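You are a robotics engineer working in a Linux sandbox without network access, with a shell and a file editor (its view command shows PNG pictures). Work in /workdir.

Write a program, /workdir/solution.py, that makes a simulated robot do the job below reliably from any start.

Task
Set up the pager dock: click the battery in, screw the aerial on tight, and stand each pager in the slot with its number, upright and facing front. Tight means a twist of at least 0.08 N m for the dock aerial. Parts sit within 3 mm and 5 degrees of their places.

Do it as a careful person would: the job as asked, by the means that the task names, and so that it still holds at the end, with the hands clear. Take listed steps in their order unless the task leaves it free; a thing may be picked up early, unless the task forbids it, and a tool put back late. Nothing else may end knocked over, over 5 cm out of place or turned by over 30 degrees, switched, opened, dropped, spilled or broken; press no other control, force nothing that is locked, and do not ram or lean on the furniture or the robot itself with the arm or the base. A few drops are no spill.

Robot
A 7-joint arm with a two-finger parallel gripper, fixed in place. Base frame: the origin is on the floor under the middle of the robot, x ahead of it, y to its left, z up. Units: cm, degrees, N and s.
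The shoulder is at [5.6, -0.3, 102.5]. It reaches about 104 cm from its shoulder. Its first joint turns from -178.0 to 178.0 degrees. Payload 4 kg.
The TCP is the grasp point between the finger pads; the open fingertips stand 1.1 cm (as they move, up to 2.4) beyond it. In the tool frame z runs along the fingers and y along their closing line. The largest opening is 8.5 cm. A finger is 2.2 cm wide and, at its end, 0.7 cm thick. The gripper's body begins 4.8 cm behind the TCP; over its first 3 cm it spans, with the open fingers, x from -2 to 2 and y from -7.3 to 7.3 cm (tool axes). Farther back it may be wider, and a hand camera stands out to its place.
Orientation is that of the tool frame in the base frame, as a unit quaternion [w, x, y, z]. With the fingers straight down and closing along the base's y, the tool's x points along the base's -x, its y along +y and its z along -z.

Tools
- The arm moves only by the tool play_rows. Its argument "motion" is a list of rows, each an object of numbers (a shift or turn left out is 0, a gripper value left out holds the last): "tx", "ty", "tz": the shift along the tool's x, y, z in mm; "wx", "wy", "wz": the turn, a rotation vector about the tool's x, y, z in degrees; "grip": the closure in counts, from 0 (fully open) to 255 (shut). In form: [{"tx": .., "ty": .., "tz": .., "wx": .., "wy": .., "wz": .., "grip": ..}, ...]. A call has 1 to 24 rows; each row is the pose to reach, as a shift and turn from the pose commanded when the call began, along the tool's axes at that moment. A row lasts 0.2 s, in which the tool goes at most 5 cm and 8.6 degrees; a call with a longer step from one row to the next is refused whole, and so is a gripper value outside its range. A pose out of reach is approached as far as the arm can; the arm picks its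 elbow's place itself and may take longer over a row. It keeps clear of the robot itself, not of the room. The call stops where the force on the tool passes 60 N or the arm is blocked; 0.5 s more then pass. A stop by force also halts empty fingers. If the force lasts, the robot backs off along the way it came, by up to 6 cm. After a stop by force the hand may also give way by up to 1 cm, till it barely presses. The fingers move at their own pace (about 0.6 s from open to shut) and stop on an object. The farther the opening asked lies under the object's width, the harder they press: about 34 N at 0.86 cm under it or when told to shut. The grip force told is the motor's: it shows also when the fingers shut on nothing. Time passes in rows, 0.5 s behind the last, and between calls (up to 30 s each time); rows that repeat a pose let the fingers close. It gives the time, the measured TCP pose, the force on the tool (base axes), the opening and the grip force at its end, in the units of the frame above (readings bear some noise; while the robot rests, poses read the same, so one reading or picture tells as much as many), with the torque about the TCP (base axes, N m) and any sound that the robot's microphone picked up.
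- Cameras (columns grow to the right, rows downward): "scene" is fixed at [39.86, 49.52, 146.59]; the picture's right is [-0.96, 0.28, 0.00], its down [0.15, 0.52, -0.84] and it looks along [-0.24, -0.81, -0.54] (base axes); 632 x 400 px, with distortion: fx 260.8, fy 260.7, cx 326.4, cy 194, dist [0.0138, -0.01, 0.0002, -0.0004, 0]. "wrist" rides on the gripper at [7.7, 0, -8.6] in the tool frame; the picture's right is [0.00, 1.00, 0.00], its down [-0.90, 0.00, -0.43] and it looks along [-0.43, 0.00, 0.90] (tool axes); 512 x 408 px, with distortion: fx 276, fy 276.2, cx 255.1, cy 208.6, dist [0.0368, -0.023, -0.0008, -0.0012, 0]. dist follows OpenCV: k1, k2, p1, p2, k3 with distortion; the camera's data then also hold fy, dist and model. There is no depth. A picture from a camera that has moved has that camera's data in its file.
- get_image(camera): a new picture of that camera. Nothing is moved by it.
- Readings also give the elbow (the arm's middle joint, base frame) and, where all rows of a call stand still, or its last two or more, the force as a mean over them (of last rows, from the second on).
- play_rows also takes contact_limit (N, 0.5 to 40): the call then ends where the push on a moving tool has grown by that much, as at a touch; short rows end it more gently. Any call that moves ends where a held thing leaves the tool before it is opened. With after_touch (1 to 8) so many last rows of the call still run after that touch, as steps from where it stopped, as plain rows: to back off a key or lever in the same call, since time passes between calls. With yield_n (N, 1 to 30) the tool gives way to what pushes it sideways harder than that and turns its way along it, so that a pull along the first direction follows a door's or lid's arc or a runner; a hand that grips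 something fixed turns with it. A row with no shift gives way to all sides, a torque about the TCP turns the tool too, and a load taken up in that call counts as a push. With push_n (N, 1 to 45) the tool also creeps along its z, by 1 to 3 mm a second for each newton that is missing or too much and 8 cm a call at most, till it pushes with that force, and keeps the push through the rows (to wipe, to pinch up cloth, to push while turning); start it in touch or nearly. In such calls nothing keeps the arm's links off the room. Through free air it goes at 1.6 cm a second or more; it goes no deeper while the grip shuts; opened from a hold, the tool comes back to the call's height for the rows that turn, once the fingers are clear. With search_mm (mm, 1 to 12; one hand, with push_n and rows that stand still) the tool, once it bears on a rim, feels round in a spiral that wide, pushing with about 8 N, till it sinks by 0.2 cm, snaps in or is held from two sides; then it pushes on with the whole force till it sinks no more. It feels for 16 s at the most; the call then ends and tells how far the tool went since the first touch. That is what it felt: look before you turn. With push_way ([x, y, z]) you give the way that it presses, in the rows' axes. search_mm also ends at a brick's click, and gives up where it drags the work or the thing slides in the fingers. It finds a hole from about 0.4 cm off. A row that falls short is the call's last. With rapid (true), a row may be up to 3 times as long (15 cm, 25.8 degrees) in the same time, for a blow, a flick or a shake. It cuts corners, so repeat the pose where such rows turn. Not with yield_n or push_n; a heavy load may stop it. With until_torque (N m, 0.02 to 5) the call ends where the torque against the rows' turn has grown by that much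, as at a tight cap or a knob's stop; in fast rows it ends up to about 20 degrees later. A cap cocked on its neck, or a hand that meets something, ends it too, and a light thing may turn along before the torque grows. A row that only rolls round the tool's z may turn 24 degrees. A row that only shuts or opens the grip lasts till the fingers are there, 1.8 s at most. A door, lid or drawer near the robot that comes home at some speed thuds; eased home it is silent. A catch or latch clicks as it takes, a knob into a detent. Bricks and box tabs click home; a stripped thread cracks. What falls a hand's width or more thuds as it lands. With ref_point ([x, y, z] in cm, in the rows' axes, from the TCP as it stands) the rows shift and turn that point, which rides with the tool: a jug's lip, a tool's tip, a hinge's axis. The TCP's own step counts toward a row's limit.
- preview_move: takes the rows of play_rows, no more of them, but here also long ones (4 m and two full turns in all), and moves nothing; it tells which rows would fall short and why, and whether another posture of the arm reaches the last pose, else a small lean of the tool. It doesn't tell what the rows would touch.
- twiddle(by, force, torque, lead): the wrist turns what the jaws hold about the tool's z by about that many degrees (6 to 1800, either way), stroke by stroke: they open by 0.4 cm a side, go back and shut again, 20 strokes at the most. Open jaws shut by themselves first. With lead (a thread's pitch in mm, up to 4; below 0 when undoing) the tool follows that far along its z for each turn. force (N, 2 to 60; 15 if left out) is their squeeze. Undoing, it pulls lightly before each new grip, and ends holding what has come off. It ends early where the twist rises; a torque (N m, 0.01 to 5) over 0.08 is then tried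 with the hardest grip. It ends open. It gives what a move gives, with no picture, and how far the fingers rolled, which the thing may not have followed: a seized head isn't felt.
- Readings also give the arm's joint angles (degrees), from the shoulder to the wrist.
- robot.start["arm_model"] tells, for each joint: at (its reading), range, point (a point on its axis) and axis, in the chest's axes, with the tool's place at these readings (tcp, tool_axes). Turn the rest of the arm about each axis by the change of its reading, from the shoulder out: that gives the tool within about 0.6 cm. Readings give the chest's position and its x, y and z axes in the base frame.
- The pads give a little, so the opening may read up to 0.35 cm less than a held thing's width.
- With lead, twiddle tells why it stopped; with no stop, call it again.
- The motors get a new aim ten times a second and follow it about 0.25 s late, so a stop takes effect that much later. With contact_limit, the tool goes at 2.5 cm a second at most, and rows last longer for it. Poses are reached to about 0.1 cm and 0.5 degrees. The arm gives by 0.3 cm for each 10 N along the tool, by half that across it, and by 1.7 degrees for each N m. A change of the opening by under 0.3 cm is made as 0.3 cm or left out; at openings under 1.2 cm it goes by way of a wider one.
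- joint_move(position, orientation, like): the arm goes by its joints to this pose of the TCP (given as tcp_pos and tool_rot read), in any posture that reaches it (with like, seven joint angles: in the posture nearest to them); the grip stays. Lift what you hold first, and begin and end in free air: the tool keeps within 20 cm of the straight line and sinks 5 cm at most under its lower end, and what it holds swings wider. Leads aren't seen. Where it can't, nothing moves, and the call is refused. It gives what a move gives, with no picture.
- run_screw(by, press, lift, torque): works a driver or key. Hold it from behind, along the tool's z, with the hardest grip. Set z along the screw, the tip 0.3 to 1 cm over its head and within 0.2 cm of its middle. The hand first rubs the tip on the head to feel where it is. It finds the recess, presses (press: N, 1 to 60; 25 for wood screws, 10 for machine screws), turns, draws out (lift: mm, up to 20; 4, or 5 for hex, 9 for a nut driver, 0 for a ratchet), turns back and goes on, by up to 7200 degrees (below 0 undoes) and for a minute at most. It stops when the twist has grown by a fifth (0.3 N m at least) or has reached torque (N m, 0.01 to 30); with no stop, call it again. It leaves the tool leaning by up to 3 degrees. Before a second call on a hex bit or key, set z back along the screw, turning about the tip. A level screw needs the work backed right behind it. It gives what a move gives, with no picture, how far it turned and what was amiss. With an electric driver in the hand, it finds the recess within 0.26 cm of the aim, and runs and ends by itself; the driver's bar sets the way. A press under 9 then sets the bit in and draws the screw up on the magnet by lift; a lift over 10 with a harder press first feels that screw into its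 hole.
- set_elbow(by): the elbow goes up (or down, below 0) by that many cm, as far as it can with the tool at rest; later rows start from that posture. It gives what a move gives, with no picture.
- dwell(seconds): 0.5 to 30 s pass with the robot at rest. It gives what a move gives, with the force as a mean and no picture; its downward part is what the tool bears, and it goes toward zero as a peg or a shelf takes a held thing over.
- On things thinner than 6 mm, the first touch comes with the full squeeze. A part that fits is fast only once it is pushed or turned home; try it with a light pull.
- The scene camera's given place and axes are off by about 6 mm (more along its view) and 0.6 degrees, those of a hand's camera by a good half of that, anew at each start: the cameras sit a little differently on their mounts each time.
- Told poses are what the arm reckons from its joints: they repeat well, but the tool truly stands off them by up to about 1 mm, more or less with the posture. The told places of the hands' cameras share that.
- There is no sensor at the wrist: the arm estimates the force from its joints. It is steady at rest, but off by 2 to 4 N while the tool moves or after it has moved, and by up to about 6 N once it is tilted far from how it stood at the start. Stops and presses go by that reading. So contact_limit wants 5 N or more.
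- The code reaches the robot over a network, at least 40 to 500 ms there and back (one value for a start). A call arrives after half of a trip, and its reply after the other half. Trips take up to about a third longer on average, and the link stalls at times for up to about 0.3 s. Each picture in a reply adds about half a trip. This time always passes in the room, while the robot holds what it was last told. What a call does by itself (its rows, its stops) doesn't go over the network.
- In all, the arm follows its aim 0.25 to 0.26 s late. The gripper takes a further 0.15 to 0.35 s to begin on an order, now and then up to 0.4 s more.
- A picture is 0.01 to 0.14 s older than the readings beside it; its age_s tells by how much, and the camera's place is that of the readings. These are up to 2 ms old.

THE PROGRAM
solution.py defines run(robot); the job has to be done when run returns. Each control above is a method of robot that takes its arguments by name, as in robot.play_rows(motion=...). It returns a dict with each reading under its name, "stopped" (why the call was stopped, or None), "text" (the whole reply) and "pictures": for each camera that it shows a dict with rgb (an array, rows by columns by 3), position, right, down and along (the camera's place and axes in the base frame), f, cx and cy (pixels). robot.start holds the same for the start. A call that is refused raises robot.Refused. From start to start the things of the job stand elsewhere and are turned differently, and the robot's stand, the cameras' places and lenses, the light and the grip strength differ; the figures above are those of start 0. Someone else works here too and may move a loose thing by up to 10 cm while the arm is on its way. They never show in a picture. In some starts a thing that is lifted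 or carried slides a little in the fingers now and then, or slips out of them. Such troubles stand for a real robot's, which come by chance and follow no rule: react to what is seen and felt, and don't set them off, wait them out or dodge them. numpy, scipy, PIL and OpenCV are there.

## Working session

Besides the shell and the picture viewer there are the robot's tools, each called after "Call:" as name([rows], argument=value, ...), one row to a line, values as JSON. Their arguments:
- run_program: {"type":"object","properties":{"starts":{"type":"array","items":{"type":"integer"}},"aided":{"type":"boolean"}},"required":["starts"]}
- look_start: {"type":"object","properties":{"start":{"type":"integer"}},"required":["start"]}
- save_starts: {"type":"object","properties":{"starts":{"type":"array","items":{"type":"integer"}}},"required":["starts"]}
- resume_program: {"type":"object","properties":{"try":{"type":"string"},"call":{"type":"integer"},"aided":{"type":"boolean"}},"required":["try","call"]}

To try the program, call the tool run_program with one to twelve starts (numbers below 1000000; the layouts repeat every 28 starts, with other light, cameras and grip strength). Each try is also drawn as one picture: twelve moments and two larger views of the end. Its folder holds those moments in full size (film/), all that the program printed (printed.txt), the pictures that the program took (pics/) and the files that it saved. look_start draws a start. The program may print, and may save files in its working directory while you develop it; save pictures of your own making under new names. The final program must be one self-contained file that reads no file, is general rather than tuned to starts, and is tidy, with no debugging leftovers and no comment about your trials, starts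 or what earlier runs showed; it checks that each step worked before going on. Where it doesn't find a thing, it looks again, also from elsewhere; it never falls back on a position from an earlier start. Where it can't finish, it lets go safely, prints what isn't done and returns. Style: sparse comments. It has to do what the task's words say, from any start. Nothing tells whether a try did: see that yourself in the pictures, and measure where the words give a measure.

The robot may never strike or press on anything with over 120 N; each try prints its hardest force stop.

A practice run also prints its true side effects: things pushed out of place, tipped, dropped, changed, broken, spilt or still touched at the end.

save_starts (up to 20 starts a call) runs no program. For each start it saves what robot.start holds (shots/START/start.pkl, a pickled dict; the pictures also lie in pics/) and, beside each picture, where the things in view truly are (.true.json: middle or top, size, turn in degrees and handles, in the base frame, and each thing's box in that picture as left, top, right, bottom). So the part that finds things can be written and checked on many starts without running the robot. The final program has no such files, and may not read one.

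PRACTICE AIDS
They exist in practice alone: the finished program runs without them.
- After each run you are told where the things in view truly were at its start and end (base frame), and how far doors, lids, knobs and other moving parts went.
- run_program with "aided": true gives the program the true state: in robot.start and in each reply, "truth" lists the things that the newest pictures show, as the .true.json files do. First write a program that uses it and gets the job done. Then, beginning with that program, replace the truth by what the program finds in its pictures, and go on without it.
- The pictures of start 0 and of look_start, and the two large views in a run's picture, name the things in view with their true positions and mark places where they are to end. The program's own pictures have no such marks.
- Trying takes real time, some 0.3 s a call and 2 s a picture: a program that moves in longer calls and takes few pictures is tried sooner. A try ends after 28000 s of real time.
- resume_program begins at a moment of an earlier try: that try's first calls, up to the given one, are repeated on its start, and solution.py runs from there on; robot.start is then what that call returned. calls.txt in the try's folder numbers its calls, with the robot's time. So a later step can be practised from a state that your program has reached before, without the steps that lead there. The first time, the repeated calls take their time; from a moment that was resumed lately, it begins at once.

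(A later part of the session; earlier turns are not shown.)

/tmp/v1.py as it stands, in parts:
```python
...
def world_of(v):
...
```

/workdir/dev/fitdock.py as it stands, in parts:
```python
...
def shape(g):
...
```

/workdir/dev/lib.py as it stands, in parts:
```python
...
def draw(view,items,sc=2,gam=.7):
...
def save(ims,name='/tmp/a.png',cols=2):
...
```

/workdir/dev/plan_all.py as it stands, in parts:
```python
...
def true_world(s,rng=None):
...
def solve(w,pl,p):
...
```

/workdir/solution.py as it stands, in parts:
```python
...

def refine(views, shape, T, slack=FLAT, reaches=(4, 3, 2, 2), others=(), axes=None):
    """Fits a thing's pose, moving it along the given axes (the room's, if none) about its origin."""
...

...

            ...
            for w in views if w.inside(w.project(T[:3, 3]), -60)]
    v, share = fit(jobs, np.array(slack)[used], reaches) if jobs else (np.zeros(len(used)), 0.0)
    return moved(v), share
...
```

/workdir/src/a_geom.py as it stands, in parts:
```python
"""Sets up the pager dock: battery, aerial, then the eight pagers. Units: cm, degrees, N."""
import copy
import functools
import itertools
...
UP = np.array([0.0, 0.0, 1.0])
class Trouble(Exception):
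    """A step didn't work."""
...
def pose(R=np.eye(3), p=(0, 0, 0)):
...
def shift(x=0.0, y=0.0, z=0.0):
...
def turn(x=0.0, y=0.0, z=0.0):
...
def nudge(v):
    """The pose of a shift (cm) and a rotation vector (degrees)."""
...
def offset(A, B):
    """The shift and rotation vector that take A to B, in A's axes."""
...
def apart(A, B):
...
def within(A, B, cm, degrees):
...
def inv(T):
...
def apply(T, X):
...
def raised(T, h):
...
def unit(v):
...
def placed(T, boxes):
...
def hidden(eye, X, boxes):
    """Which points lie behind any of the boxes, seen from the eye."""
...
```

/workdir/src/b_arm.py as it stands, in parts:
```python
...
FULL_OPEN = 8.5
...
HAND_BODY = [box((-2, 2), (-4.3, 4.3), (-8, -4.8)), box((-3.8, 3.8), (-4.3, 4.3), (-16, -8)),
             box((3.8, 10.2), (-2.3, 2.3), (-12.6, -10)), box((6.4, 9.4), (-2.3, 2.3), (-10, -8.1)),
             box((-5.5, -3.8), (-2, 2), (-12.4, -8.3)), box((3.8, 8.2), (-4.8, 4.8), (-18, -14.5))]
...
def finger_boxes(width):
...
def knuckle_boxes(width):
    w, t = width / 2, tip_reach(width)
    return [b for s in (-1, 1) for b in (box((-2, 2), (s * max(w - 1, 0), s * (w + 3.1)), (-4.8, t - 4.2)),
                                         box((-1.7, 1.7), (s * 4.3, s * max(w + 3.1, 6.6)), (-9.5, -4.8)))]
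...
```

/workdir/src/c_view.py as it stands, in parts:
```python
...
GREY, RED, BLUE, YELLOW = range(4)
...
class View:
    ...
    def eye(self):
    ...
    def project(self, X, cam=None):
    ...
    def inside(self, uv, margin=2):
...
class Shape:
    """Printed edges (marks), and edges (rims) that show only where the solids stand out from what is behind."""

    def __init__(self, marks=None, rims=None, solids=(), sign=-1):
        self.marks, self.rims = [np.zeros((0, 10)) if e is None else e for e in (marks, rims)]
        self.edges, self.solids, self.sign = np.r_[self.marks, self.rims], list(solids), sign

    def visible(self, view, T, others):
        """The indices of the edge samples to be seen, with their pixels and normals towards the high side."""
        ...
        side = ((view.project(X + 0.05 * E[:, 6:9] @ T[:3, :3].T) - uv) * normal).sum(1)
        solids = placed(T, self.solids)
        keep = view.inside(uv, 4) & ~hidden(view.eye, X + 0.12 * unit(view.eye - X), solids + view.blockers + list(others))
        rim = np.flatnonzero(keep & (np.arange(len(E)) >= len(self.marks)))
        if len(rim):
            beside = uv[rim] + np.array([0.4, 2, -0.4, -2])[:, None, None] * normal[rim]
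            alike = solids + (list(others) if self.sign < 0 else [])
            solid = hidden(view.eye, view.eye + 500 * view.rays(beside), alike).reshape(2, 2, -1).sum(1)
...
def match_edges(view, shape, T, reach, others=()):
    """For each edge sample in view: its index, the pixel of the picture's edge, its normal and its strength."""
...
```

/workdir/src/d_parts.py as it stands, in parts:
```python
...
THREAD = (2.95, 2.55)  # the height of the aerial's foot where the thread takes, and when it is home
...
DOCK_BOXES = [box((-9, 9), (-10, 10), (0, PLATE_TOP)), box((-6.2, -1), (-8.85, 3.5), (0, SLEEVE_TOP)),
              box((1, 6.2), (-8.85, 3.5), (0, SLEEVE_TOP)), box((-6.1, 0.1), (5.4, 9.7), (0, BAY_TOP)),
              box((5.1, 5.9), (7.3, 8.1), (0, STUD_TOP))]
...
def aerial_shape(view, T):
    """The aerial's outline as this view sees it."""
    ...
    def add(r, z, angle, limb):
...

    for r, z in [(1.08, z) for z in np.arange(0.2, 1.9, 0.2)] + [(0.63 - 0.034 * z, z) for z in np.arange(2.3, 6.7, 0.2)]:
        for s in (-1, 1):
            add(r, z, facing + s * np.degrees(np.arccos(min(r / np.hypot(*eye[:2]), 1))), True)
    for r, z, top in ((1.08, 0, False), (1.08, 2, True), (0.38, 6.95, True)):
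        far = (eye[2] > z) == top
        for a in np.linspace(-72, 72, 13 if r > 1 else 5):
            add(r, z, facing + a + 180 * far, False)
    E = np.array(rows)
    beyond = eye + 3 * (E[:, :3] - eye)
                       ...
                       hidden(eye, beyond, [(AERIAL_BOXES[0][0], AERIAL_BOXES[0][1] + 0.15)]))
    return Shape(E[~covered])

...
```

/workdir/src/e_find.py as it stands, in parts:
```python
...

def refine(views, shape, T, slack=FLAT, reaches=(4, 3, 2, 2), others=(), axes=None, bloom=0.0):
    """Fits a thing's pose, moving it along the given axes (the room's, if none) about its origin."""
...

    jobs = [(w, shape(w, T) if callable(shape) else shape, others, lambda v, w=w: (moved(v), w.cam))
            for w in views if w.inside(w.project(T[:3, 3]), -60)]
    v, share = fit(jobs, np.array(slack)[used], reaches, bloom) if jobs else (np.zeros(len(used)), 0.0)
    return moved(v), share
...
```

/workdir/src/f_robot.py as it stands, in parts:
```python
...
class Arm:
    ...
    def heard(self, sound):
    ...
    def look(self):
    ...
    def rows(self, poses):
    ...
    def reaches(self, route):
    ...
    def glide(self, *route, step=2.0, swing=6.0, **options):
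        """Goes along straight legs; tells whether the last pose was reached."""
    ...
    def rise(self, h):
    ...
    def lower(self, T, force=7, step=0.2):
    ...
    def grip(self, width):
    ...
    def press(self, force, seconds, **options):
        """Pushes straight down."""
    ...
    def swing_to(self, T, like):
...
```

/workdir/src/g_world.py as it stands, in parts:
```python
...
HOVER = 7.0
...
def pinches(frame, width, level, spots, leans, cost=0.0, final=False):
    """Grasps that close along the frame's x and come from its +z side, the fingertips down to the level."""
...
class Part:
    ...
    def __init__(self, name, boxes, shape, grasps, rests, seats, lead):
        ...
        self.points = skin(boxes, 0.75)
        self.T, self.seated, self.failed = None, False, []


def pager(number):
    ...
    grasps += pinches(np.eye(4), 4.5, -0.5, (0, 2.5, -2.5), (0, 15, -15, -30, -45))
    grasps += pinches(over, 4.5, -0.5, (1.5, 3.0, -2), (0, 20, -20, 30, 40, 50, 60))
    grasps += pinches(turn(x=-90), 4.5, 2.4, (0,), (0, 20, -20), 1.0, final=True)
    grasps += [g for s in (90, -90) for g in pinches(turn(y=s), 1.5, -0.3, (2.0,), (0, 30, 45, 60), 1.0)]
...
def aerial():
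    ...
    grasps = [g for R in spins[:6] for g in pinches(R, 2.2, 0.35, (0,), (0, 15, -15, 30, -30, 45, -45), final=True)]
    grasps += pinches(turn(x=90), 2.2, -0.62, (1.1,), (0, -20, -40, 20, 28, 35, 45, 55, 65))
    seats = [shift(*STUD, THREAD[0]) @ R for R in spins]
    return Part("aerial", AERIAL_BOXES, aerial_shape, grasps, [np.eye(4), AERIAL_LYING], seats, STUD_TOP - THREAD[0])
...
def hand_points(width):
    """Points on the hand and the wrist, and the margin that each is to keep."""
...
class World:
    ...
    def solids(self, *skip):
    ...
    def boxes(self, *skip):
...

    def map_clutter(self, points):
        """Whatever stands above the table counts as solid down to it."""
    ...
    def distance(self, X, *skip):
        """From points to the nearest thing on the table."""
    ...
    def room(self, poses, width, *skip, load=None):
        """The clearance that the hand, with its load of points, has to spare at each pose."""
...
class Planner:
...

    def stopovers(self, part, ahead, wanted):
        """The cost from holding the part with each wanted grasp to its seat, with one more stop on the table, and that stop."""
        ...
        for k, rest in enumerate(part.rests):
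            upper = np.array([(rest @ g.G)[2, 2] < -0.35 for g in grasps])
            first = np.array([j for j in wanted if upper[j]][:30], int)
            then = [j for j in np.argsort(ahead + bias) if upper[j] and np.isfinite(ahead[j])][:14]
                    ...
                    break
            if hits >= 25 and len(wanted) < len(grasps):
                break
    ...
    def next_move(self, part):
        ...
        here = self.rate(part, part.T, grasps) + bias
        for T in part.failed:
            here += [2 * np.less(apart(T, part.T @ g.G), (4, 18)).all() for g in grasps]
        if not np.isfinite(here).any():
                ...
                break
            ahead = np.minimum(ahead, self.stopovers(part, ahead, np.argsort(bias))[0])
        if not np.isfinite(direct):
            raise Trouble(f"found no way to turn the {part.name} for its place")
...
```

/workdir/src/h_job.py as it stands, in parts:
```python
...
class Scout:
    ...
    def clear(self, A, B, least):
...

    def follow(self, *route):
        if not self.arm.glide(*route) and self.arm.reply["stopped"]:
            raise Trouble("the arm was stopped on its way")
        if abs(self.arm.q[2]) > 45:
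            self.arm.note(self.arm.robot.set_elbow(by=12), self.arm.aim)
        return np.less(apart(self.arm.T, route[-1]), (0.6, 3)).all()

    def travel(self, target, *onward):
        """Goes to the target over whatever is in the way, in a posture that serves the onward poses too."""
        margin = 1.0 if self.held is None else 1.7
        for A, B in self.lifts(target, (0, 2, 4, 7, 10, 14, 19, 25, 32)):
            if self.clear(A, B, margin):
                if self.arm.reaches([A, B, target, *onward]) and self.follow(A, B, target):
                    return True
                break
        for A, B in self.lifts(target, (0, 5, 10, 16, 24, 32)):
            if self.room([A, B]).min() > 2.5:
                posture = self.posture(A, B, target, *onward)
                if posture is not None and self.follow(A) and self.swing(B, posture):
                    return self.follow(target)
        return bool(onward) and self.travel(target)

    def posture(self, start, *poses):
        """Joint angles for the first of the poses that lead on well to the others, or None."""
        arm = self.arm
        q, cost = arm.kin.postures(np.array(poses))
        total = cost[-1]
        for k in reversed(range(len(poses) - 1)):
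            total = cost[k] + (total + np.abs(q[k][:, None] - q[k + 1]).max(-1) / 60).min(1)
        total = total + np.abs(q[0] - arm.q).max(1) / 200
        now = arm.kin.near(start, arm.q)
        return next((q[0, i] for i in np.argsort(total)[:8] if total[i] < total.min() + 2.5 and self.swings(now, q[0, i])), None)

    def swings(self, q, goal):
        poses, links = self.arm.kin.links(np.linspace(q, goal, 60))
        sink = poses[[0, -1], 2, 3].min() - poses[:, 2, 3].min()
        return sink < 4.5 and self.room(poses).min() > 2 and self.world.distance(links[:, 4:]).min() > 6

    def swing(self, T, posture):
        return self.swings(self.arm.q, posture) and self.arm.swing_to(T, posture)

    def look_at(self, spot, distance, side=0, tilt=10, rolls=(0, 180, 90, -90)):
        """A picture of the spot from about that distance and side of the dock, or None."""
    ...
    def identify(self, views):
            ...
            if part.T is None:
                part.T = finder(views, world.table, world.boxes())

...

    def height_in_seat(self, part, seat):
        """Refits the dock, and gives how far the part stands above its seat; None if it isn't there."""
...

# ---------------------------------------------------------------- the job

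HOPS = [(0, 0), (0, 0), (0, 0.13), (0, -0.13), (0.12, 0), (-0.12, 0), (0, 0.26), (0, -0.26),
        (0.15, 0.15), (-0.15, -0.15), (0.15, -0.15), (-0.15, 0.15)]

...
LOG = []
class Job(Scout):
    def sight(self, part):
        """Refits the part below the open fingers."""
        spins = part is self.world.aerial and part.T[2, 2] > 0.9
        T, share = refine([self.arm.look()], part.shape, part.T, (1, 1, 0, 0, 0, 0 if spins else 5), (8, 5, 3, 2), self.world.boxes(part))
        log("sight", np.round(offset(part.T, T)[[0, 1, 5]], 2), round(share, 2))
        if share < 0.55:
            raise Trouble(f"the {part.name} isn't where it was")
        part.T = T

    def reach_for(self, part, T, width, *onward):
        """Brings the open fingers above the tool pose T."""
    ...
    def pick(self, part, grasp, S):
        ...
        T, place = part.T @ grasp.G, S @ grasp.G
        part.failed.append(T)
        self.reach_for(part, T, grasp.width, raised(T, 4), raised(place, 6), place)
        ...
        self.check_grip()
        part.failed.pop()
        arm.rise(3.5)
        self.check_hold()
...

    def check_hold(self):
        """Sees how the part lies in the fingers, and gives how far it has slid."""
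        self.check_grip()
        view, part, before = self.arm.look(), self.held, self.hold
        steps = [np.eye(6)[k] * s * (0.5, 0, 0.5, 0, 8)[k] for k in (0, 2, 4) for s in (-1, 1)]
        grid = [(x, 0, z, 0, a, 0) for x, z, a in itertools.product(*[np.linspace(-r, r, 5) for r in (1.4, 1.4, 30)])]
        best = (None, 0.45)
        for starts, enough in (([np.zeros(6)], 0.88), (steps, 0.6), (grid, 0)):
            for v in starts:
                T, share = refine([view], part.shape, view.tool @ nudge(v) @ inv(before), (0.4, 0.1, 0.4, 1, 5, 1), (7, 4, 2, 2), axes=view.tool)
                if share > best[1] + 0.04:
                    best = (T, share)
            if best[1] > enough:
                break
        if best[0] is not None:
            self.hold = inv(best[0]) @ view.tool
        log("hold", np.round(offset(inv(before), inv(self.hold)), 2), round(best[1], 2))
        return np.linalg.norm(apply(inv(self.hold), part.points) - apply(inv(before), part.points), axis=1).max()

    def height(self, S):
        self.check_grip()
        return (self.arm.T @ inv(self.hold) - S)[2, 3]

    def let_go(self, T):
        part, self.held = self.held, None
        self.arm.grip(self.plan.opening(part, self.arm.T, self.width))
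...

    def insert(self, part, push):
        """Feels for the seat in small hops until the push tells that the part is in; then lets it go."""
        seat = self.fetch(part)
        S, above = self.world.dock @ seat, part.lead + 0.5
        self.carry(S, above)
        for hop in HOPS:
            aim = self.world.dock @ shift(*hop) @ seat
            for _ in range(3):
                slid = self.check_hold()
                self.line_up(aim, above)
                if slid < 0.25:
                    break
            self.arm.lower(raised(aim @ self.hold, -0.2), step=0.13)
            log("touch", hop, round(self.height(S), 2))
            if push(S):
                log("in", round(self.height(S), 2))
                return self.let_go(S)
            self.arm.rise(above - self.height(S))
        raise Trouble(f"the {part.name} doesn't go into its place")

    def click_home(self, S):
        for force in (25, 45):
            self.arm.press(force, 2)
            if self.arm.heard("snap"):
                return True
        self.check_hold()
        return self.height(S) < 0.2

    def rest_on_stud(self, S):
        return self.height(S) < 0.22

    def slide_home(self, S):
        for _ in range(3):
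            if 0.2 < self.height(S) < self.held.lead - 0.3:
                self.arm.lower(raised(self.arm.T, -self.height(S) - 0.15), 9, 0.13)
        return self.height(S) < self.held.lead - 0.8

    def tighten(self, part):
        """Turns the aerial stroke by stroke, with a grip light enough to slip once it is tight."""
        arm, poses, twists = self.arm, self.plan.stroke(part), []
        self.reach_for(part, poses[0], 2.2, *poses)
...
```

```bash
cd /workdir && python - <<'E'
def sub(f,a,b):
    s=open(f).read(); assert s.count(a)==1,(f,a,s.count(a)); open(f,'w').write(s.replace(a,b))
f='src/g_world.py'
sub(f,'''    grasps += pinches(turn(x=90), 2.2, -0.62, (1.1,), (0, -20, -40, 20, 28, 35, 45, 55, 65))
''','''    grasps += pinches(turn(x=90), 2.2, -0.62, (1.1,), (0, -20, -40))
    grasps += pinches(turn(x=90), 2.2, -0.62, (1.8,), (12, 20, 28, 35, 45, 55))
''')
sub(f,'''    grasps += pinches(over, 4.5, -0.5, (1.5, 3.0, -2), (0, 20, -20, 30, 40, 50, 60))
''','''    grasps += pinches(over, 4.5, -0.5, (1.5, 3.0), (30, 40, 50, 60), 0.5, final=True)
    grasps += pinches(over, 4.5, -0.5, (0, 2.5, -2.5), (0, 20, -20, -40))
''')
sub(f,'np.less(apart(T, part.T @ g.G), (4, 18)).all()','within(T, part.T @ g.G, 4, 18)')
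E
cat > /tmp/p2.py <<'E'
__name__='x'
exec(open('/workdir/dev/plan_all.py').read())
for s in (1,6,7,14,18,24,26):
    o=[]; t=time.time()
    for k in range(5):
        w,pl=true_world(s,np.random.default_rng(s*10+k)); o.append(solve(w,pl,w.aerial))
    print(s,' | '.join(o),round(time.time()-t),flush=True)
E
python /tmp/p2.py
```

```text
1 42>55@-24,-6 15>15 | 35>62@-22,-4 15>15 | 35>62@-26,-4 15>15 | 35>62@-22,-4 15>15 |  !!found no way 53
6 35>62@-23,-4 15>15 | 52>45@-23,-4 15>15 |  !!found no way |  !!found no way | 42>55@-20,-6 15>15 50
7 35>62@-23,-12 15>15 | 35>62@-21,-10 15>15 |  !!found no way |  !!found no way | 35>62@-21,-10 15>15 69
14  !!found no way |  !!no room for  | 35>62@-23,-5 15>15 |  !!found no way |  !!no room for  37
18  !!found no way |  !!found no way | 52>45@-20,-7 15>15 | 42>55@-22,-10 15>15 | 42>55@-20,-7 15>15 46
24  !!found no way | 35>62@-21,-4 15>15 | 52>45@-19,-6 15>15 |  !!found no way | 52>45@-19,-6 15>15 56
26 35>62@-19,-6 15>15 | 52>45@-24,-6 15>15 |  !!found no way | 35>62@-22,-4 15>15 | 52>45@-19,-6 15>15 46
```

```bash
cd /workdir && python - <<'E'
def sub(f,a,b):
    s=open(f).read(); assert s.count(a)==1,(f,a,s.count(a)); open(f,'w').write(s.replace(a,b))
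f='src/g_world.py'
sub(f,'''            upper = np.array([(rest @ g.G)[2, 2] < -0.35 for g in grasps])
''','''            upper = [(rest @ g.G)[2, 2] < -0.35 and apply(rest @ g.G, hand_points(g.width)[0])[:, 2].min() > 0 for g in grasps]
''')
sub(f,'''            ahead = np.minimum(ahead, self.stopovers(part, ahead, np.argsort(bias))[0])
''','''            ahead = np.minimum(ahead, self.stopovers(part, ahead, [j for j in np.argsort(bias) if np.isinf(ahead[j])], True)[0])
''')
sub(f,'def stopovers(self, part, ahead, wanted):','def stopovers(self, part, ahead, wanted, thorough=False):')
sub(f,'if hits >= 25 and len(wanted) < len(grasps):','if hits >= 25 and not thorough:')
E
python /tmp/p2.py
```

```text
1 42>55@-24,-6 15>15 | 35>62@-22,-4 15>15 | 35>62@-26,-4 15>15 | 35>62@-22,-4 15>15 | 13>13@-20,-6 35>62@-22,-4 15>15 57
6 35>62@-23,-4 15>15 | 52>45@-23,-4 15>15 | 7>7@-20,-19 35>62@-16,-19 15>15 | 7>7@-20,-19 35>62@-16,-19 15>15 | 42>55@-20,-6 15>15 52
7 35>62@-23,-12 15>15 | 35>62@-21,-10 15>15 | 7>7@-21,-5 42>55@-21,-10 15>15 | 7>7@-25,-14 35>62@-23,-12 15>15 | 35>62@-21,-10 15>15 60
14 13>13@-20,-5 42>55@-23,-5 15>15 |  !!no room for  | 35>62@-23,-5 15>15 | 7>7@-20,-5 42>55@-23,-5 15>15 |  !!no room for  38
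18 19>19@-15,-12 35>62@-20,-7 15>15 | 7>7@-17,-10 35>62@-20,-7 15>15 | 52>45@-20,-7 15>15 | 42>55@-22,-10 15>15 | 42>55@-20,-7 15>15 38
24 7>7@12,3 42>55@12,3 15>15 | 35>62@-21,-4 15>15 | 52>45@-19,-6 15>15 | 7>7@12,3 42>55@12,3 15>15 | 52>45@-19,-6 15>15 57
26 35>62@-19,-6 15>15 | 52>45@-24,-6 15>15 | 7>7@-11,-10 35>62@-19,-6 15>15 | 35>62@-22,-4 15>15 | 52>45@-19,-6 15>15 45
```

```bash
cd /workdir && grep -n "thorough\|def within\|grain\|touching" src/*.py | cut -c1-170; grep -n "np.less" src/*.py | cut -c1-150
```

```text
src/a_geom.py:57:def within(A, B, cm, degrees):
src/c_view.py:141:        found, grain = [], []
src/c_view.py:146:            grain.append(np.maximum(1, 22 / np.linalg.norm(apply(T, found[-1][2]) - cam[:3, 3], axis=1)))
src/c_view.py:147:        trust, grain = np.concatenate([f[-1] for f in found]), np.concatenate(grain)
src/c_view.py:160:            w = trust / (1 + ((r + J @ step) / np.maximum(scale, 0.45 * grain)) ** 2) ** 2
src/c_view.py:163:        share = float(np.mean((np.abs(r + J @ step) < grain) * trust))
src/f_robot.py:24:    def note(self, reply, goal=None, touching=False):
src/f_robot.py:33:        if within(self.T, raised(goal, sag), 0.4 if touching else 0.2, 1.8):
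src/g_world.py:178:    def stopovers(self, part, ahead, wanted, thorough=False):
src/g_world.py:196:            if hits >= 25 and not thorough:
src/a_geom.py:58:    return np.less(apart(A, B), (cm, degrees)).all()
src/h_job.py:39:        return np.less(apart(self.arm.T, route[-1]), (0.6, 3)).all()
```

```bash
cd /workdir && python - <<'E'
def sub(f,a,b):
    s=open(f).read(); assert s.count(a)==1,(f,a,s.count(a)); open(f,'w').write(s.replace(a,b))
def span(f,a,b,new):
    s=open(f).read(); i=s.index(a); j=s.index(b,i) if b else len(s); open(f,'w').write(s[:i]+new+s[j:])
sub('src/b_arm.py','(s * max(w - 1, 0), s * (w + 3.1))','(s * max(w - 1, 0.85), s * (w + 3.1))')
f='src/c_view.py'
sub(f,'''    """Printed edges (marks), and edges (rims) that show only where the solids stand out from what is behind."""

    def __init__(self, marks=None, rims=None, solids=(), sign=-1):''','''    """Printed edges (marks), and edges (rims) that show only where the solids stand out from what is behind.

    The marks of a silhouette show only against a light ground.
    """

    def __init__(self, marks=None, rims=None, solids=(), sign=-1, silhouette=False):''')
sub(f,'''        self.edges, self.solids, self.sign = np.r_[self.marks, self.rims], list(solids), sign
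''','''        self.edges, self.solids, self.sign, self.silhouette = np.r_[self.marks, self.rims], list(solids), sign, silhouette
''')
sub(f,'''        solids = placed(T, self.solids)
        keep = view.inside(uv, 4) & ~hidden(view.eye, X + 0.12 * unit(view.eye - X), solids + view.blockers + list(others))
''','''        solids, dark = placed(T, self.solids), view.blockers + list(others)
        depth = 2.0 if self.silhouette else 1 - 0.12 / np.linalg.norm(X - view.eye, axis=1, keepdims=True)
        keep = view.inside(uv, 4) & ~hidden(view.eye, view.eye + depth * (X - view.eye), solids + dark)
''')
sub(f,'alike = solids + (list(others) if self.sign < 0 else [])','alike = solids + (dark if self.sign < 0 else [])')
sub('src/d_parts.py','return Shape(E[~covered])','return Shape(E[~covered], silhouette=True)')
f='src/g_world.py'
sub(f,'''        self.T, self.seated, self.failed = None, False, []
''','''        self.T, self.seated, self.done, self.tried = None, False, False, []
''')
sub(f,'for T in part.failed:','for T in part.tried:')
sub(f,'''    def map_clutter(''','''    def dark(self, *skip):
        """The boxes of all that stands out from the table and from the dock's plate."""
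        return [b for group in self.solids(*skip)[:-1] for b in group] + placed(self.dock, DOCK_BOXES[1:-1])

    def map_clutter(''')
f='src/h_job.py'
span(f,'    def follow(self','    def posture(','''    def follow(self, *route):
        if all(within(self.arm.aim, T, 0.03, 0.3) for T in route):
            return True
        if not self.arm.glide(*route) and self.arm.reply["stopped"]:
            raise Trouble("the arm was stopped on its way")
        return within(self.arm.T, route[-1], 0.6, 3)

    def travel(self, target, *onward):
        """Goes to the target over whatever is in the way, in a posture that serves the onward poses too."""
        ways = (self.by_joints, self.by_rows) if self.held is None else (self.by_rows, self.by_joints)
        return any(way(target, *onward) for way in ways) or (bool(onward) and self.travel(target, *onward[:len(onward) // 2]))

    def by_rows(self, target, *onward):
        for A, B in self.lifts(target, (0, 2, 4, 7, 10, 14, 19, 25, 32)):
            if self.clear(A, B, 1.0 if self.held is None else 1.7):
                return self.arm.reaches([A, B, target, *onward]) and self.follow(A, B, target)
        return False

    def by_joints(self, target, *onward):
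        for A, B in self.lifts(target, (0, 4, 8, 12, 17, 24, 32)):
            posture = self.posture(A, B, target, *onward) if self.room([A, B]).min() > 2.2 else None
            if posture is not None:
                self.follow(A)
                if self.swings(self.arm.q, posture) and self.arm.swing_to(B, posture):
                    return self.follow(target)
                if self.arm.reply["stopped"]:
                    raise Trouble("the arm was stopped on its way")
        return False

''')
sub(f,'total[i] < total.min() + 2.5 and','total[i] < total.min() + 1.5 and')
span(f,'    def swings(self','    def look_at(','''    def swings(self, q, goal):
        """Whether the joints can go straight from one posture to the other."""
        poses, links = self.arm.kin.links(np.linspace(q, goal, 8 + int(np.abs(goal - q).max() / 2.5)))
        way = poses[:, :3, 3]
        stray = cKDTree(np.linspace(way[0], way[-1], 30)).query(way)[0].max()
        sink = way[[0, -1], 2].min() - way[:, 2].min()
        return stray < 18 and sink < 4.5 and self.room(poses).min() > 1.6 and self.world.distance(links[:, 4:]).min() > 6

''')
sub(f,'part.T = finder(views, world.table, world.boxes())','part.T = finder(views, world.table, world.dark())')
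span(f,'    def height_in_seat(','# ---------------------------------------------------------------- the job','''    def inspect(self, *parts):
        """Refits the dock, and gives how far each part stands above its seat; those that aren't there are left out."""
        world, heights = self.world, {}
        for side, tilt in ((0, 27), (45, 30), (-45, 30), (0, 10)):
            wanted = [p for p in parts if p not in heights]
            if not wanted:
                break
            middle = np.mean([p.seats[0][:3, 3] for p in wanted], 0) * [0.5, 0.5, 0] + 4 * UP
            view = self.look_at(apply(world.dock, middle), 25, side, tilt)
            for part in wanted if view and self.refit_dock(view) else ():
                S = world.dock @ part.seats[0]
                T, share = max((refine([view], part.shape, raised(S, h), (0.05, 0.05, 0.5, 2, 2, 0), (6, 4, 2, 2), world.dark(part))
                                for h in np.arange(-0.2, part.lead + 0.3, 0.6)), key=lambda f: f[1])
                log("seat", part.name, np.round(offset(pose(world.dock[:3, :3], S[:3, 3]), pose(T[:3, :3] @ part.seats[0][:3, :3].T, T[:3, 3])), 2), round(share, 2))
                if share > 0.6 and np.linalg.norm((T - S)[:2, 3]) < 0.3 and apart(S, T)[1] < 5:
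                    heights[part] = T[2, 3] - S[2, 3]
        return heights


''')
sub(f,'''        (0.15, 0.15), (-0.15, -0.15), (0.15, -0.15), (-0.15, 0.15)]''','''        (0.18, 0.18), (-0.18, -0.18), (0.18, -0.18), (-0.18, 0.18), (0, 0)]''')
span(f,'    def sight(self','    def reach_for(','''    def sight(self, part):
        """Refits the part below the open fingers."""
        view, spins = self.arm.look(), part is self.world.aerial and part.T[2, 2] > 0.9
        T, share = refine([view], part.shape, part.T, (1, 1, 0, 0, 0, 0 if spins else 5), (8, 5, 3, 2), self.world.dark(part))
        log("sight", np.round(offset(part.T, T)[[0, 1, 5]], 2), round(share, 2))
        if share < 0.55:
            raise Trouble(f"the {part.name} isn't where it was")
        part.T = T

''')
sub(f,'part.failed.append(T)','part.tried.append(T)')
sub(f,'        part.failed.pop()\n','')
span(f,'    def check_hold(self','    def height(self','''    def check_hold(self):
        """Sees how the part lies in the fingers; tells whether it has slid."""
        self.check_grip()
        view, part = self.arm.look(), self.held
        was, dark = view.tool @ inv(self.hold), self.world.dark(part)
        if len(shape_for(part.shape, view, was).visible(view, was, dark)[0]) < 14:
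            log("hold blind")
            return False
        steps = [np.eye(6)[k] * s * (0.5, 0, 0.5, 0, 8)[k] for k in (0, 2, 4) for s in (-1, 1)]
        grid = [(x, 0, z, 0, a, 0) for x, z, a in itertools.product(*[np.linspace(-r, r, 5) for r in (1.4, 1.4, 30)])]
        T, best = was, 0.5
        for starts, enough, lead in (([np.zeros(6)], 0.85, 0), (steps, 0.6, 0.1), (grid, 0, 0.25)):
            fits = [refine([view], part.shape, view.tool @ nudge(v) @ inv(self.hold), (0.4, 0.1, 0.4, 1, 5, 1), (7, 4, 2, 2), dark, view.tool)
                    for v in starts]
            T, best = max([(T, best + lead)] + fits, key=lambda f: f[1]) if max(f[1] for f in fits) > best + lead else (T, best)
            if best > enough:
                break
        moved = np.linalg.norm(view.project(apply(T, part.points)) - view.project(apply(was, part.points)), axis=1)
        slid = np.percentile(moved, 75) > 3.5
        log("hold", np.round(offset(was, T), 2), round(best, 2), round(np.percentile(moved, 75), 1))
        if slid:
            self.hold = inv(T) @ view.tool
        return slid

''')
span(f,'    def insert(self',None,'''    def insert(self, part, push):
        """Feels for the seat in small hops until the push tells that the part is in; then lets it go."""
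        seat = self.fetch(part)
        S, above, touches = self.world.dock @ seat, part.lead + 0.6, []
        self.carry(S, above)
        for hop in HOPS:
            aim = self.world.dock @ shift(*hop) @ seat
            for _ in range(3):
                slid = self.check_hold()
                self.line_up(aim, above)
                if not slid:
                    break
            self.arm.lower(raised(aim @ self.hold, -0.2), step=0.13)
            touches.append(self.height(S))
            log("touch", hop, round(self.height(S), 2))
            if push(S, touches):
                log("in", round(self.height(S), 2))
                part.seated = True
                return self.let_go(S)
            above = max(above, touches[-1] + 0.35)
            self.arm.rise(above - self.height(S))
        raise Trouble(f"the {part.name} doesn't go into its place")

    def click_home(self, S, touches):
        for force in (25, 45):
            self.arm.press(force, 2)
            if snapped := self.arm.heard("snap"):
                break
        self.arm.press(3, 1.2)
        return snapped or self.height(S) < touches[-1] - 0.45

    def rest_on_stud(self, S, touches):
        return touches[-1] < max(0.22, max(touches) - 0.25)

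    def slide_home(self, S, touches):
        for _ in range(3):
            if 0.2 < self.height(S) < self.held.lead - 0.3:
                self.arm.lower(raised(self.arm.aim, -self.height(S) - 0.15), 9, 0.13)
        return self.height(S) < self.held.lead - 0.8

    def tighten(self, part):
        """Turns the aerial stroke by stroke, with a grip light enough to slip once it is tight."""
        arm, poses, twists = self.arm, self.plan.stroke(part), []
        self.reach_for(part, poses[0], 2.2, *poses)
        self.come_down(poses[0])
        for k in range(22 * 6 // (len(poses) - 1)):
            turns = k * (len(poses) - 1) / 24
            stroke = [raised(T, -min(0.1 * turns, THREAD[0] - THREAD[1])) for T in poses]
            arm.glide(*stroke[:None if k else 1][::-1], swing=8)
            arm.grip(1.9 if k < 20 else 0)
            if abs(arm.width - 2.2) > 0.25:
                raise Trouble("the aerial isn't in the fingers")
            for i in range(1, len(stroke), 2):
                arm.glide(*stroke[i:i + 2], swing=8)
                twists.append(arm.reply["torque"][2])
                if "heard" in arm.reply["text"]:
                    log("heard", k, arm.reply["text"])
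            arm.grip(3.0)
        log("twists", np.round(np.mean(np.reshape(twists, (-1, 3)), 1), 2))
        arm.rise(HOVER + 1)

    def locate(self, part, near):
        """Finds out whether the part is in its seat, and where it is if not."""
        part.T, part.seated = None, False
        height = self.inspect(part).get(part)
        if height is None:
            return self.search([part], near)
        part.T, part.seated = raised(self.world.dock @ part.seats[0], max(height, 0)), height < 0.28

    def fit_part(self, part):
        world = self.world
        if not part.seated:
            self.insert(part, {world.battery: self.click_home, world.aerial: self.rest_on_stud}.get(part, self.slide_home))
            self.locate(part, part.T[:3, 3])
        if part.seated and part is world.aerial:
            self.tighten(part)
        part.done = part.seated

    def withdraw(self):
        """Puts back what is held, and lifts the hand clear."""
        arm = self.arm
        if self.gripping():
            with contextlib.suppress(Trouble):
                self.travel(raised(self.source, 4), self.source)
        if self.gripping():
            arm.lower(raised(arm.aim, min(0, self.source[2, 3] - arm.T[2, 3]) - 0.2))
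            self.let_go(self.held.T)
        self.held = None
        if self.world.table is not None and arm.T[2, 3] < self.world.table + 16:
            arm.rise(self.world.table + 17 - arm.T[2, 3])
        arm.grip(FULL_OPEN)

    def place(self, part):
        for _ in range(6):
            if part.done or part.T is None:
                return
            try:
                self.fit_part(part)
            except Trouble as trouble:
                print(f"Trying again: {trouble}.")
                log("TROUBLE", trouble)
                near = (self.arm.T if self.held and not self.gripping() else part.T)[:3, 3]
                self.withdraw()
                self.locate(part, near)

    def work(self):
        world = self.world
        order = [world.battery, world.aerial] + [world.pagers[n] for n in (4, 8, 3, 7, 2, 6, 1, 5)]
        self.survey()
        for _ in range(2):
            for part in order:
                self.place(part)
            heights = self.inspect(*[p for p in order if p.done])
            for part in order:
                if heights.get(part, np.inf) > 0.28:
                    part.done = False
                    self.locate(part, world.dock[:3, 3])
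            if all(p.done for p in order):
                break


def run(robot):
    job = Job(robot)
    try:
        job.work()
    except (Trouble, robot.Refused) as trouble:
        print(f"Stopped: {trouble}.")
    job.withdraw()
    missing = [p.name for p in job.world.parts if not p.done]
    print(f"Not done: {', '.join(missing)}." if missing else "The dock is set up.")
''')
sub('src/a_geom.py','import copy\n','import contextlib\nimport copy\n')
f='src/e_find.py'
sub(f,'''def refine(views''','''def shape_for(shape, view, T):
    return shape(view, T) if callable(shape) else shape


def refine(views''')
sub(f,'(w, shape(w, T) if callable(shape) else shape, others,','(w, shape_for(shape, w, T), others,')
sub(f,', axes=None, bloom=0.0):',', axes=None):')
sub(f,'reaches, bloom) if jobs','reaches) if jobs')
sub('src/h_job.py','''            T, best = max([(T, best + lead)] + fits, key=lambda f: f[1]) if max(f[1] for f in fits) > best + lead else (T, best)
''','''            found = max(fits, key=lambda f: f[1])
            T, best = found if found[1] > best + lead else (T, best)
''')
E
cat > /tmp/v3.py <<'E'
exec(open('/tmp/v1.py').read().split("S=[v")[0])
class A: pass
LOG.clear()
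for v in V:
    s=v.state; n=int(v.file.split('/')[-1].split('_')[0])
    if n>800 or not('sight' in v.stack or 'check_hold' in v.stack): continue
    w=world_of(v); j=Job.__new__(Job); j.world=w; j.arm=A(); j.arm.look=lambda:v; j.arm.width=j.width=s['width']
    v.blockers=placed(v.tool,[(B,h+.2) for B,h in finger_boxes(s['width'])+knuckle_boxes(s['width'])+HAND_BODY[:1]])
    if s['held']:
        j.held=next(p for p in w.parts if p.name==s['held']); j.hold=s['hold']; j.check_hold(); print(n,s['held'][:9],LOG[-1][4:],end=' | ' )
    else:
        p=min((p for p in w.parts if p.T is not None),key=lambda p:np.linalg.norm((p.T-v.tool)[:3,3]+[0,0,5]))
        try: j.sight(p)
        except Trouble: pass
        print('\n' if 'sight' not in LOG[-2:][0] else '',n,p.name[:3],LOG[-1].split()[-1],end=' | ')
E
python /tmp/v3.py | cut -c1-330
```

```text
 44 bat 1.0 |  47 bat 1.0 |  63 bat 0.94 |  65 bat 1.0 | 70 battery  [-0.03 -0.02 -0.02 -0.02 -0.63 -0.03] 1.0 0.8 | 74 battery  [ 0.13 -0.01  0.19 -0.03 -0.25 -0.22] 1.0 0.9 | 76 battery  [ 0.12 -0.    0.19 -0.18 -0.73 -0.07] 1.0 0.8 | 
 93 aer 1.0 |  96 aer 0.86 | 100 aerial  [-0.13  0.2   0.3  -5.36 -3.19 -0.02] 0.95 3.0 | 
 134 aer 1.0 |  136 aer 0.9 | 141 aerial  [-0.11  0.2   0.32 -5.09 -3.13  0.02] 0.99 2.6 | 
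 176 aer 1.0 |  178 aer 0.88 | 182 aerial  [-0.15  0.2   0.3  -5.34 -3.01 -0.01] 0.99 3.0 | 
 215 aer 1.0 |  218 aer 0.68 | 222 aerial  [-0.05  0.12  0.18  0.17  0.4  -0.01] 1.0 4.2 | 226 aerial  [ 0.    0.    0.24  0.58 -0.03  0.01] 1.0 0.8 | 229 aerial  [ 0.01  0.01  0.35  0.87 -0.07  0.02] 1.0 1.3 | 233 aerial  [0.   0.02 0.15 1.08 0.06 0.02] 1.0 1.3 | 238 aerial  [ 0.02 -0.01 -0.03  0.4  -0.2  -0.02] 1.0 1.6 | 243 a
 308 aer 0.91 |  310 aer 0.72 | 314 aerial  [-0.22 -0.05  0.37  0.18 -6.83  0.01] 0.94 3.6 | 318 aerial  [-0.2  -0.01  0.29  0.14 -5.61  0.01] 1.0 2.7 | 322 aerial  blind | 325 aerial  blind | 
 350 aer 1.0 |  352 aer 0.81 | 356 aerial  [-0.13  0.18  0.27 -4.41 -2.75  0.  ] 0.99 2.5 | 361 aerial  [-0.1   0.16  0.3  -4.41 -2.76  0.01] 1.0 2.4 | 364 aerial  blind | 
 396 aer 0.89 |  398 aer 0.87 | 402 aerial  [-0.24 -0.02  0.37  0.11 -7.14  0.02] 0.97 3.4 | 407 aerial  [-0.21 -0.    0.32  0.07 -6.28  0.02] 1.0 3.0 | 409 aerial  blind | 
 429 pag 1.0 |  431 pag 1.0 | 435 pager 4  [ 0.02 -0.1  -0.02 -0.46  0.08 -0.08] 1.0 0.8 | 438 pager 4  [ 0.   -0.47 -0.09 -0.29  0.05  0.2 ] 0.94 3.3 | 440 pager 4  [ 0.01  0.03 -0.    0.22 -0.04  0.02] 0.97 0.4 | 
 452 pag 1.0 |  454 pag 1.0 | 458 pager 8  [ 0.04 -0.16 -0.   -0.62  0.1  -0.31] 1.0 1.6 | 463 pager 8  [-0.   -0.02 -0.01 -0.11  0.1  -0.16] 0.95 0.2 | 466 pager 8  [-0.    0.05  0.02  0.08  0.   -0.  ] 0.92 0.2 | 
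 478 pag 1.0 |  480 pag 1.0 | 484 pager 3  [-0.01 -0.16 -0.03 -0.53  0.15 -0.17] 0.96 0.9 | 
 519 pag 1.0 |  521 pag 1.0 | 525 pager 3  [-0.05 -0.19 -0.04 -0.65  0.2  -0.14] 0.97 1.4 | 
 559 pag 1.0 |  561 pag 1.0 | 565 pager 3  [-0.02 -0.16 -0.04 -0.51  0.12  0.03] 1.0 0.9 | 
 599 pag 1.0 |  601 pag 1.0 | 605 pager 3  [-0.01 -0.16 -0.06 -0.49  0.06  0.23] 1.0 0.6 | 
 639 pag 1.0 |  641 pag 1.0 | 645 pager 3  [-0.04 -0.14 -0.05 -0.43 -0.08  0.08] 1.0 1.1 | 
 730 pag 1.0 |  732 pag 1.0 | 736 pager 7  [ 0.02 -0.1   0.02 -0.53 -0.05  0.05] 0.9 1.3 | 740 pager 7  [ 0.    0.01 -0.01  0.1   0.01 -0.02] 0.9 0.2 | 742 pager 7  [-0.    0.03  0.01 -0.03  0.04 -0.13] 0.92 0.2 | 
 755 pag 1.0 |  757 pag 1.0 | 761 pager 2  [ 0.   -0.06 -0.04  0.07  0.03 -0.  ] 1.0 1.5 | 765 pager 2  [ 0.   -0.01 -0.03 -0.96  0.03  0.  ] 0.98 0.6 | 769 pager 2  [ 0.   -0.01 -0.01 -0.7   0.   -0.02] 0.99 0.5 | 
 791 pag 1.0 |  793 pag 1.0 | 797 pager 2  [ 0.01 -0.04 -0.06 -0.2   0.05  0.01] 1.0 1.0 | 
```

```bash
cd /workdir && cat > /tmp/v4.py <<'E'
exec(open('/tmp/v1.py').read().split("S=[v")[0])
ims=[]
for v in V:
    s=v.state; n=int(v.file.split('/')[-1].split('_')[0])
    if n not in (100,222,314,322,218,310): continue
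    v.blockers=placed(v.tool,[(B,h+.2) for B,h in finger_boxes(s['width'])+knuckle_boxes(s['width'])+HAND_BODY[:1]])
    w=world_of(v); T=v.tool@inv(s['hold']) if s['held'] else w.aerial.T
    sh=aerial_shape(v,T); i,uv,nn=sh.visible(v,T,w.dark(w.aerial))
    im=draw(v,[(v.project(apply(T,sh.edges[:,:3])),(255,0,0)),(uv,(0,255,0))],3,.45)
    ims.append(im[1224-640:,768-230:768+230])
save(ims,cols=3)
E
python /tmp/v4.py
```

```text
(no output)
```

View /tmp/a.png

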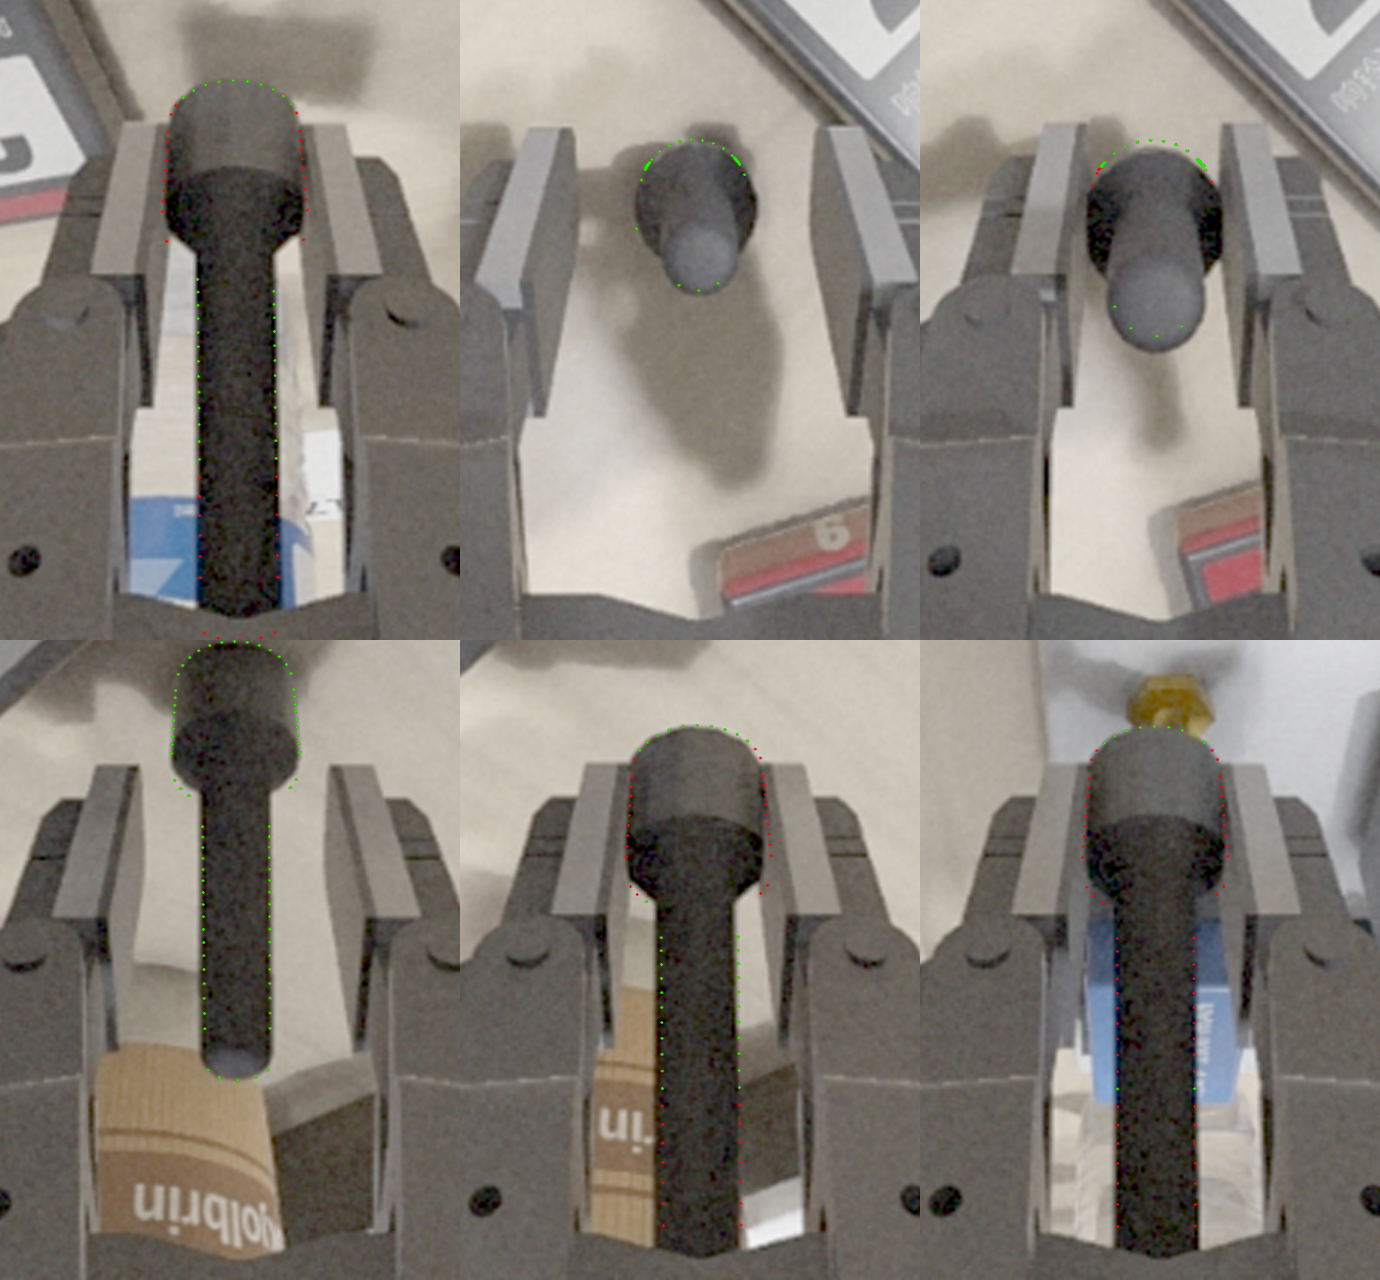

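```bash
cd /workdir && python - <<'E'
def sub(f,a,b):
    s=open(f).read(); assert s.count(a)==1,(f,a,s.count(a)); open(f,'w').write(s.replace(a,b))
f='src/d_parts.py'
sub(f,'(0.63 - 0.034 * z, z)','(0.62 - 0.027 * z, z)')
sub(f,'''    for r, z, top in ((1.08, 0, False), (1.08, 2, True), (0.38, 6.95, True)):
        far = (eye[2] > z) == top
        for a in np.linspace(-72, 72, 13 if r > 1 else 5):
            add(r, z, facing + a + 180 * far, False)
''','''    for z, a in itertools.product((0, 2), np.linspace(-72, 72, 13)):
        add(1.08, z, facing + a + 180 * ((eye[2] > z) == (z > 0)), False)
    sight = unit(eye - 6.6 * UP)
    across = unit(np.cross(UP, sight))
    for a in np.radians(np.linspace(20, 160, 7)):
        out = np.cos(a) * across + np.sin(a) * np.cross(sight, across)
        rows.append(np.r_[6.6 * UP + 0.44 * out, np.cross(sight, out), out, GREY])
''')
f='src/e_find.py'
sub(f,', axes=None):',', axes=None, bloom=0.0):')
sub(f,'reaches) if jobs','reaches, bloom) if jobs')
f='src/h_job.py'
sub(f,'''        steps = [np.eye(6)[k] * s * (0.5, 0, 0.5, 0, 8)[k] for k in (0, 2, 4) for s in (-1, 1)]
''','''        falling = view.tool @ turn(y=np.degrees(np.arctan2(-view.tool[2, 0], -view.tool[2, 2])))
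        steps = [np.eye(6)[k] * s * (0.5, 0, 0.5, 0, 8)[k] for k in (0, 2, 4) for s in (-1, 1)]
''')
sub(f,'''            fits = [refine([view], part.shape, view.tool @ nudge(v) @ inv(self.hold), (0.4, 0.1, 0.4, 1, 5, 1), (7, 4, 2, 2), dark, view.tool)
                    for v in starts]
''','''            fits = [refine([view], part.shape, view.tool @ nudge(v) @ inv(self.hold), (0.07, 0.05, 0.2, 0.5, 1, 0.5), (7, 4, 2, 2), dark, falling, 1.0)
                    for v in starts]
''')
sub(f,'slid = np.percentile(moved, 75) > 3.5','slid = np.percentile(moved, 75) > 2.2')
E
cat > /tmp/v5.py <<'E'
exec(open('/tmp/v1.py').read().split("S=[v")[0])
for v in V:
    s=v.state; n=int(v.file.split('/')[-1].split('_')[0])
    if n not in (93,96,215,218,308,310,352,398): continue
    w=world_of(v); T,sh=refine([v],aerial_shape,w.aerial.T,(1,1,0,0,0,0),(5,3,2),w.dark(w.aerial)); S=aerial_shape(v,T)
    i,uv,nn,st=match_edges(v,S,T,3,w.dark(w.aerial)); X=apply(T,S.edges[i,:3]); r=((uv-v.project(X))*nn).sum(1)*np.linalg.norm(X-v.eye,axis=1)/276; z=S.edges[i,2]; tip=i>=len(S.edges)-7
    print(n,round(sh,2),np.array([np.median(r[m]) if m.any() else np.nan for m in (z<.01,(z>.1)&(z<1.9),abs(z-2)<.01,(z>2.1)&(z<4),(z>4)&(z<5.5),(z>5.5)&~tip,tip)]))
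E
python /tmp/v5.py; python /tmp/v3.py | cut -c1-300 | head -12
```

```text
93 1.0 [ 0.01 -0.01 -0.05  0.02  0.02  0.01  0.03]
96 0.84 [ 0.   -0.08 -0.09  0.03  0.01  0.01  0.04]
215 1.0 [-0.03 -0.01 -0.     nan   nan   nan -0.03]
218 0.73 [-0.05  0.01  0.01   nan   nan   nan  0.07]
308 0.89 [ 0.   -0.   -0.08  0.01  0.01  0.01  0.04]
310 0.86 [-0.    0.   -0.1   0.03  0.03  0.02  0.05]
352 0.82 [ 0.   -0.11 -0.1   0.02  0.01  0.01  0.04]
398 0.86 [-0.01  0.   -0.1   0.03  0.02  0.02  0.07]
 44 bat 1.0 |  47 bat 1.0 |  63 bat 0.94 |  65 bat 1.0 | 70 battery  [-0.02 -0.02 -0.    0.02 -0.34 -0.02] 1.0 0.7 | 74 battery  [ 0.02 -0.02  0.03 -0.04  0.11 -0.14] 1.0 0.4 | 76 battery  [ 0.02 -0.01  0.01 -0.07 -0.07 -0.06] 1.0 0.3 | 
 93 aer 1.0 |  96 aer 0.84 | 100 aerial  [-0.01  0.   -0.01 -0.07 -0.01 -0.  ] 0.95 0.3 | 
 134 aer 1.0 |  136 aer 0.87 | 141 aerial  [ 0.01  0.    0.01 -0.01 -0.08  0.  ] 0.99 0.2 | 
 176 aer 1.0 |  178 aer 0.84 | 182 aerial  [-0.02 -0.01 -0.01 -0.07  0.   -0.  ] 0.99 0.6 | 
 215 aer 1.0 |  218 aer 0.76 | 222 aerial  [-0.04  0.09  0.12 -0.5   0.19 -0.02] 1.0 4.5 | 226 aerial  [ 0.    0.01  0.03  0.09 -0.02  0.  ] 1.0 0.4 | 229 aerial  [ 0.01  0.02  0.05  0.16 -0.05  0.  ] 1.0 0.5 | 233 aerial  [ 0.    0.   -0.02  0.48  0.01  0.  ] 1.0 1.2 | 238 aerial  [ 0.02 -0.01 -0.0
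 308 aer 0.89 |  310 aer 0.86 | 314 aerial  [ 0.01 -0.04  0.06  0.14 -0.06 -0.  ] 0.95 2.3 | 318 aerial  [ 0.   -0.01  0.02  0.06 -0.04  0.  ] 1.0 0.6 | 322 aerial  blind | 325 aerial  blind | 
 350 aer 1.0 |  352 aer 0.82 | 356 aerial  [-0.02 -0.01 -0.02  0.04 -0.09 -0.  ] 0.99 0.9 | 361 aerial  [-0.   -0.    0.03  0.04 -0.09 -0.  ] 1.0 0.9 | 364 aerial  blind | 
 396 aer 0.85 |  398 aer 0.86 | 402 aerial  [ 0.   -0.02  0.04  0.08 -0.08  0.  ] 0.96 1.4 | 407 aerial  [ 0.   -0.    0.03  0.01 -0.04  0.  ] 1.0 0.8 | 409 aerial  blind | 
 429 pag 1.0 |  431 pag 1.0 | 435 pager 4  [ 0.01 -0.04  0.01 -0.46  0.07 -0.06] 1.0 0.8 | 438 pager 4  [-0.   -0.37 -0.05 -0.26  0.05  0.23] 0.92 3.1 | 440 pager 4  [ 0.01  0.03  0.    0.21 -0.01  0.01] 0.96 0.4 | 
 452 pag 1.0 |  454 pag 1.0 | 458 pager 8  [ 0.03 -0.01  0.06 -0.37  0.05 -0.25] 1.0 1.4 | 463 pager 8  [-0.    0.02  0.    0.04  0.05 -0.11] 0.97 0.2 | 466 pager 8  [-0.    0.04  0.02  0.04 -0.01  0.  ] 0.92 0.1 | 
 478 pag 1.0 |  480 pag 1.0 | 484 pager 3  [-0.01 -0.05 -0.01 -0.17  0.08 -0.11] 1.0 0.4 | 
 519 pag 1.0 |  521 pag 1.0 | 525 pager 3  [-0.05 -0.06 -0.01 -0.32  0.15 -0.09] 1.0 1.0 | 
```

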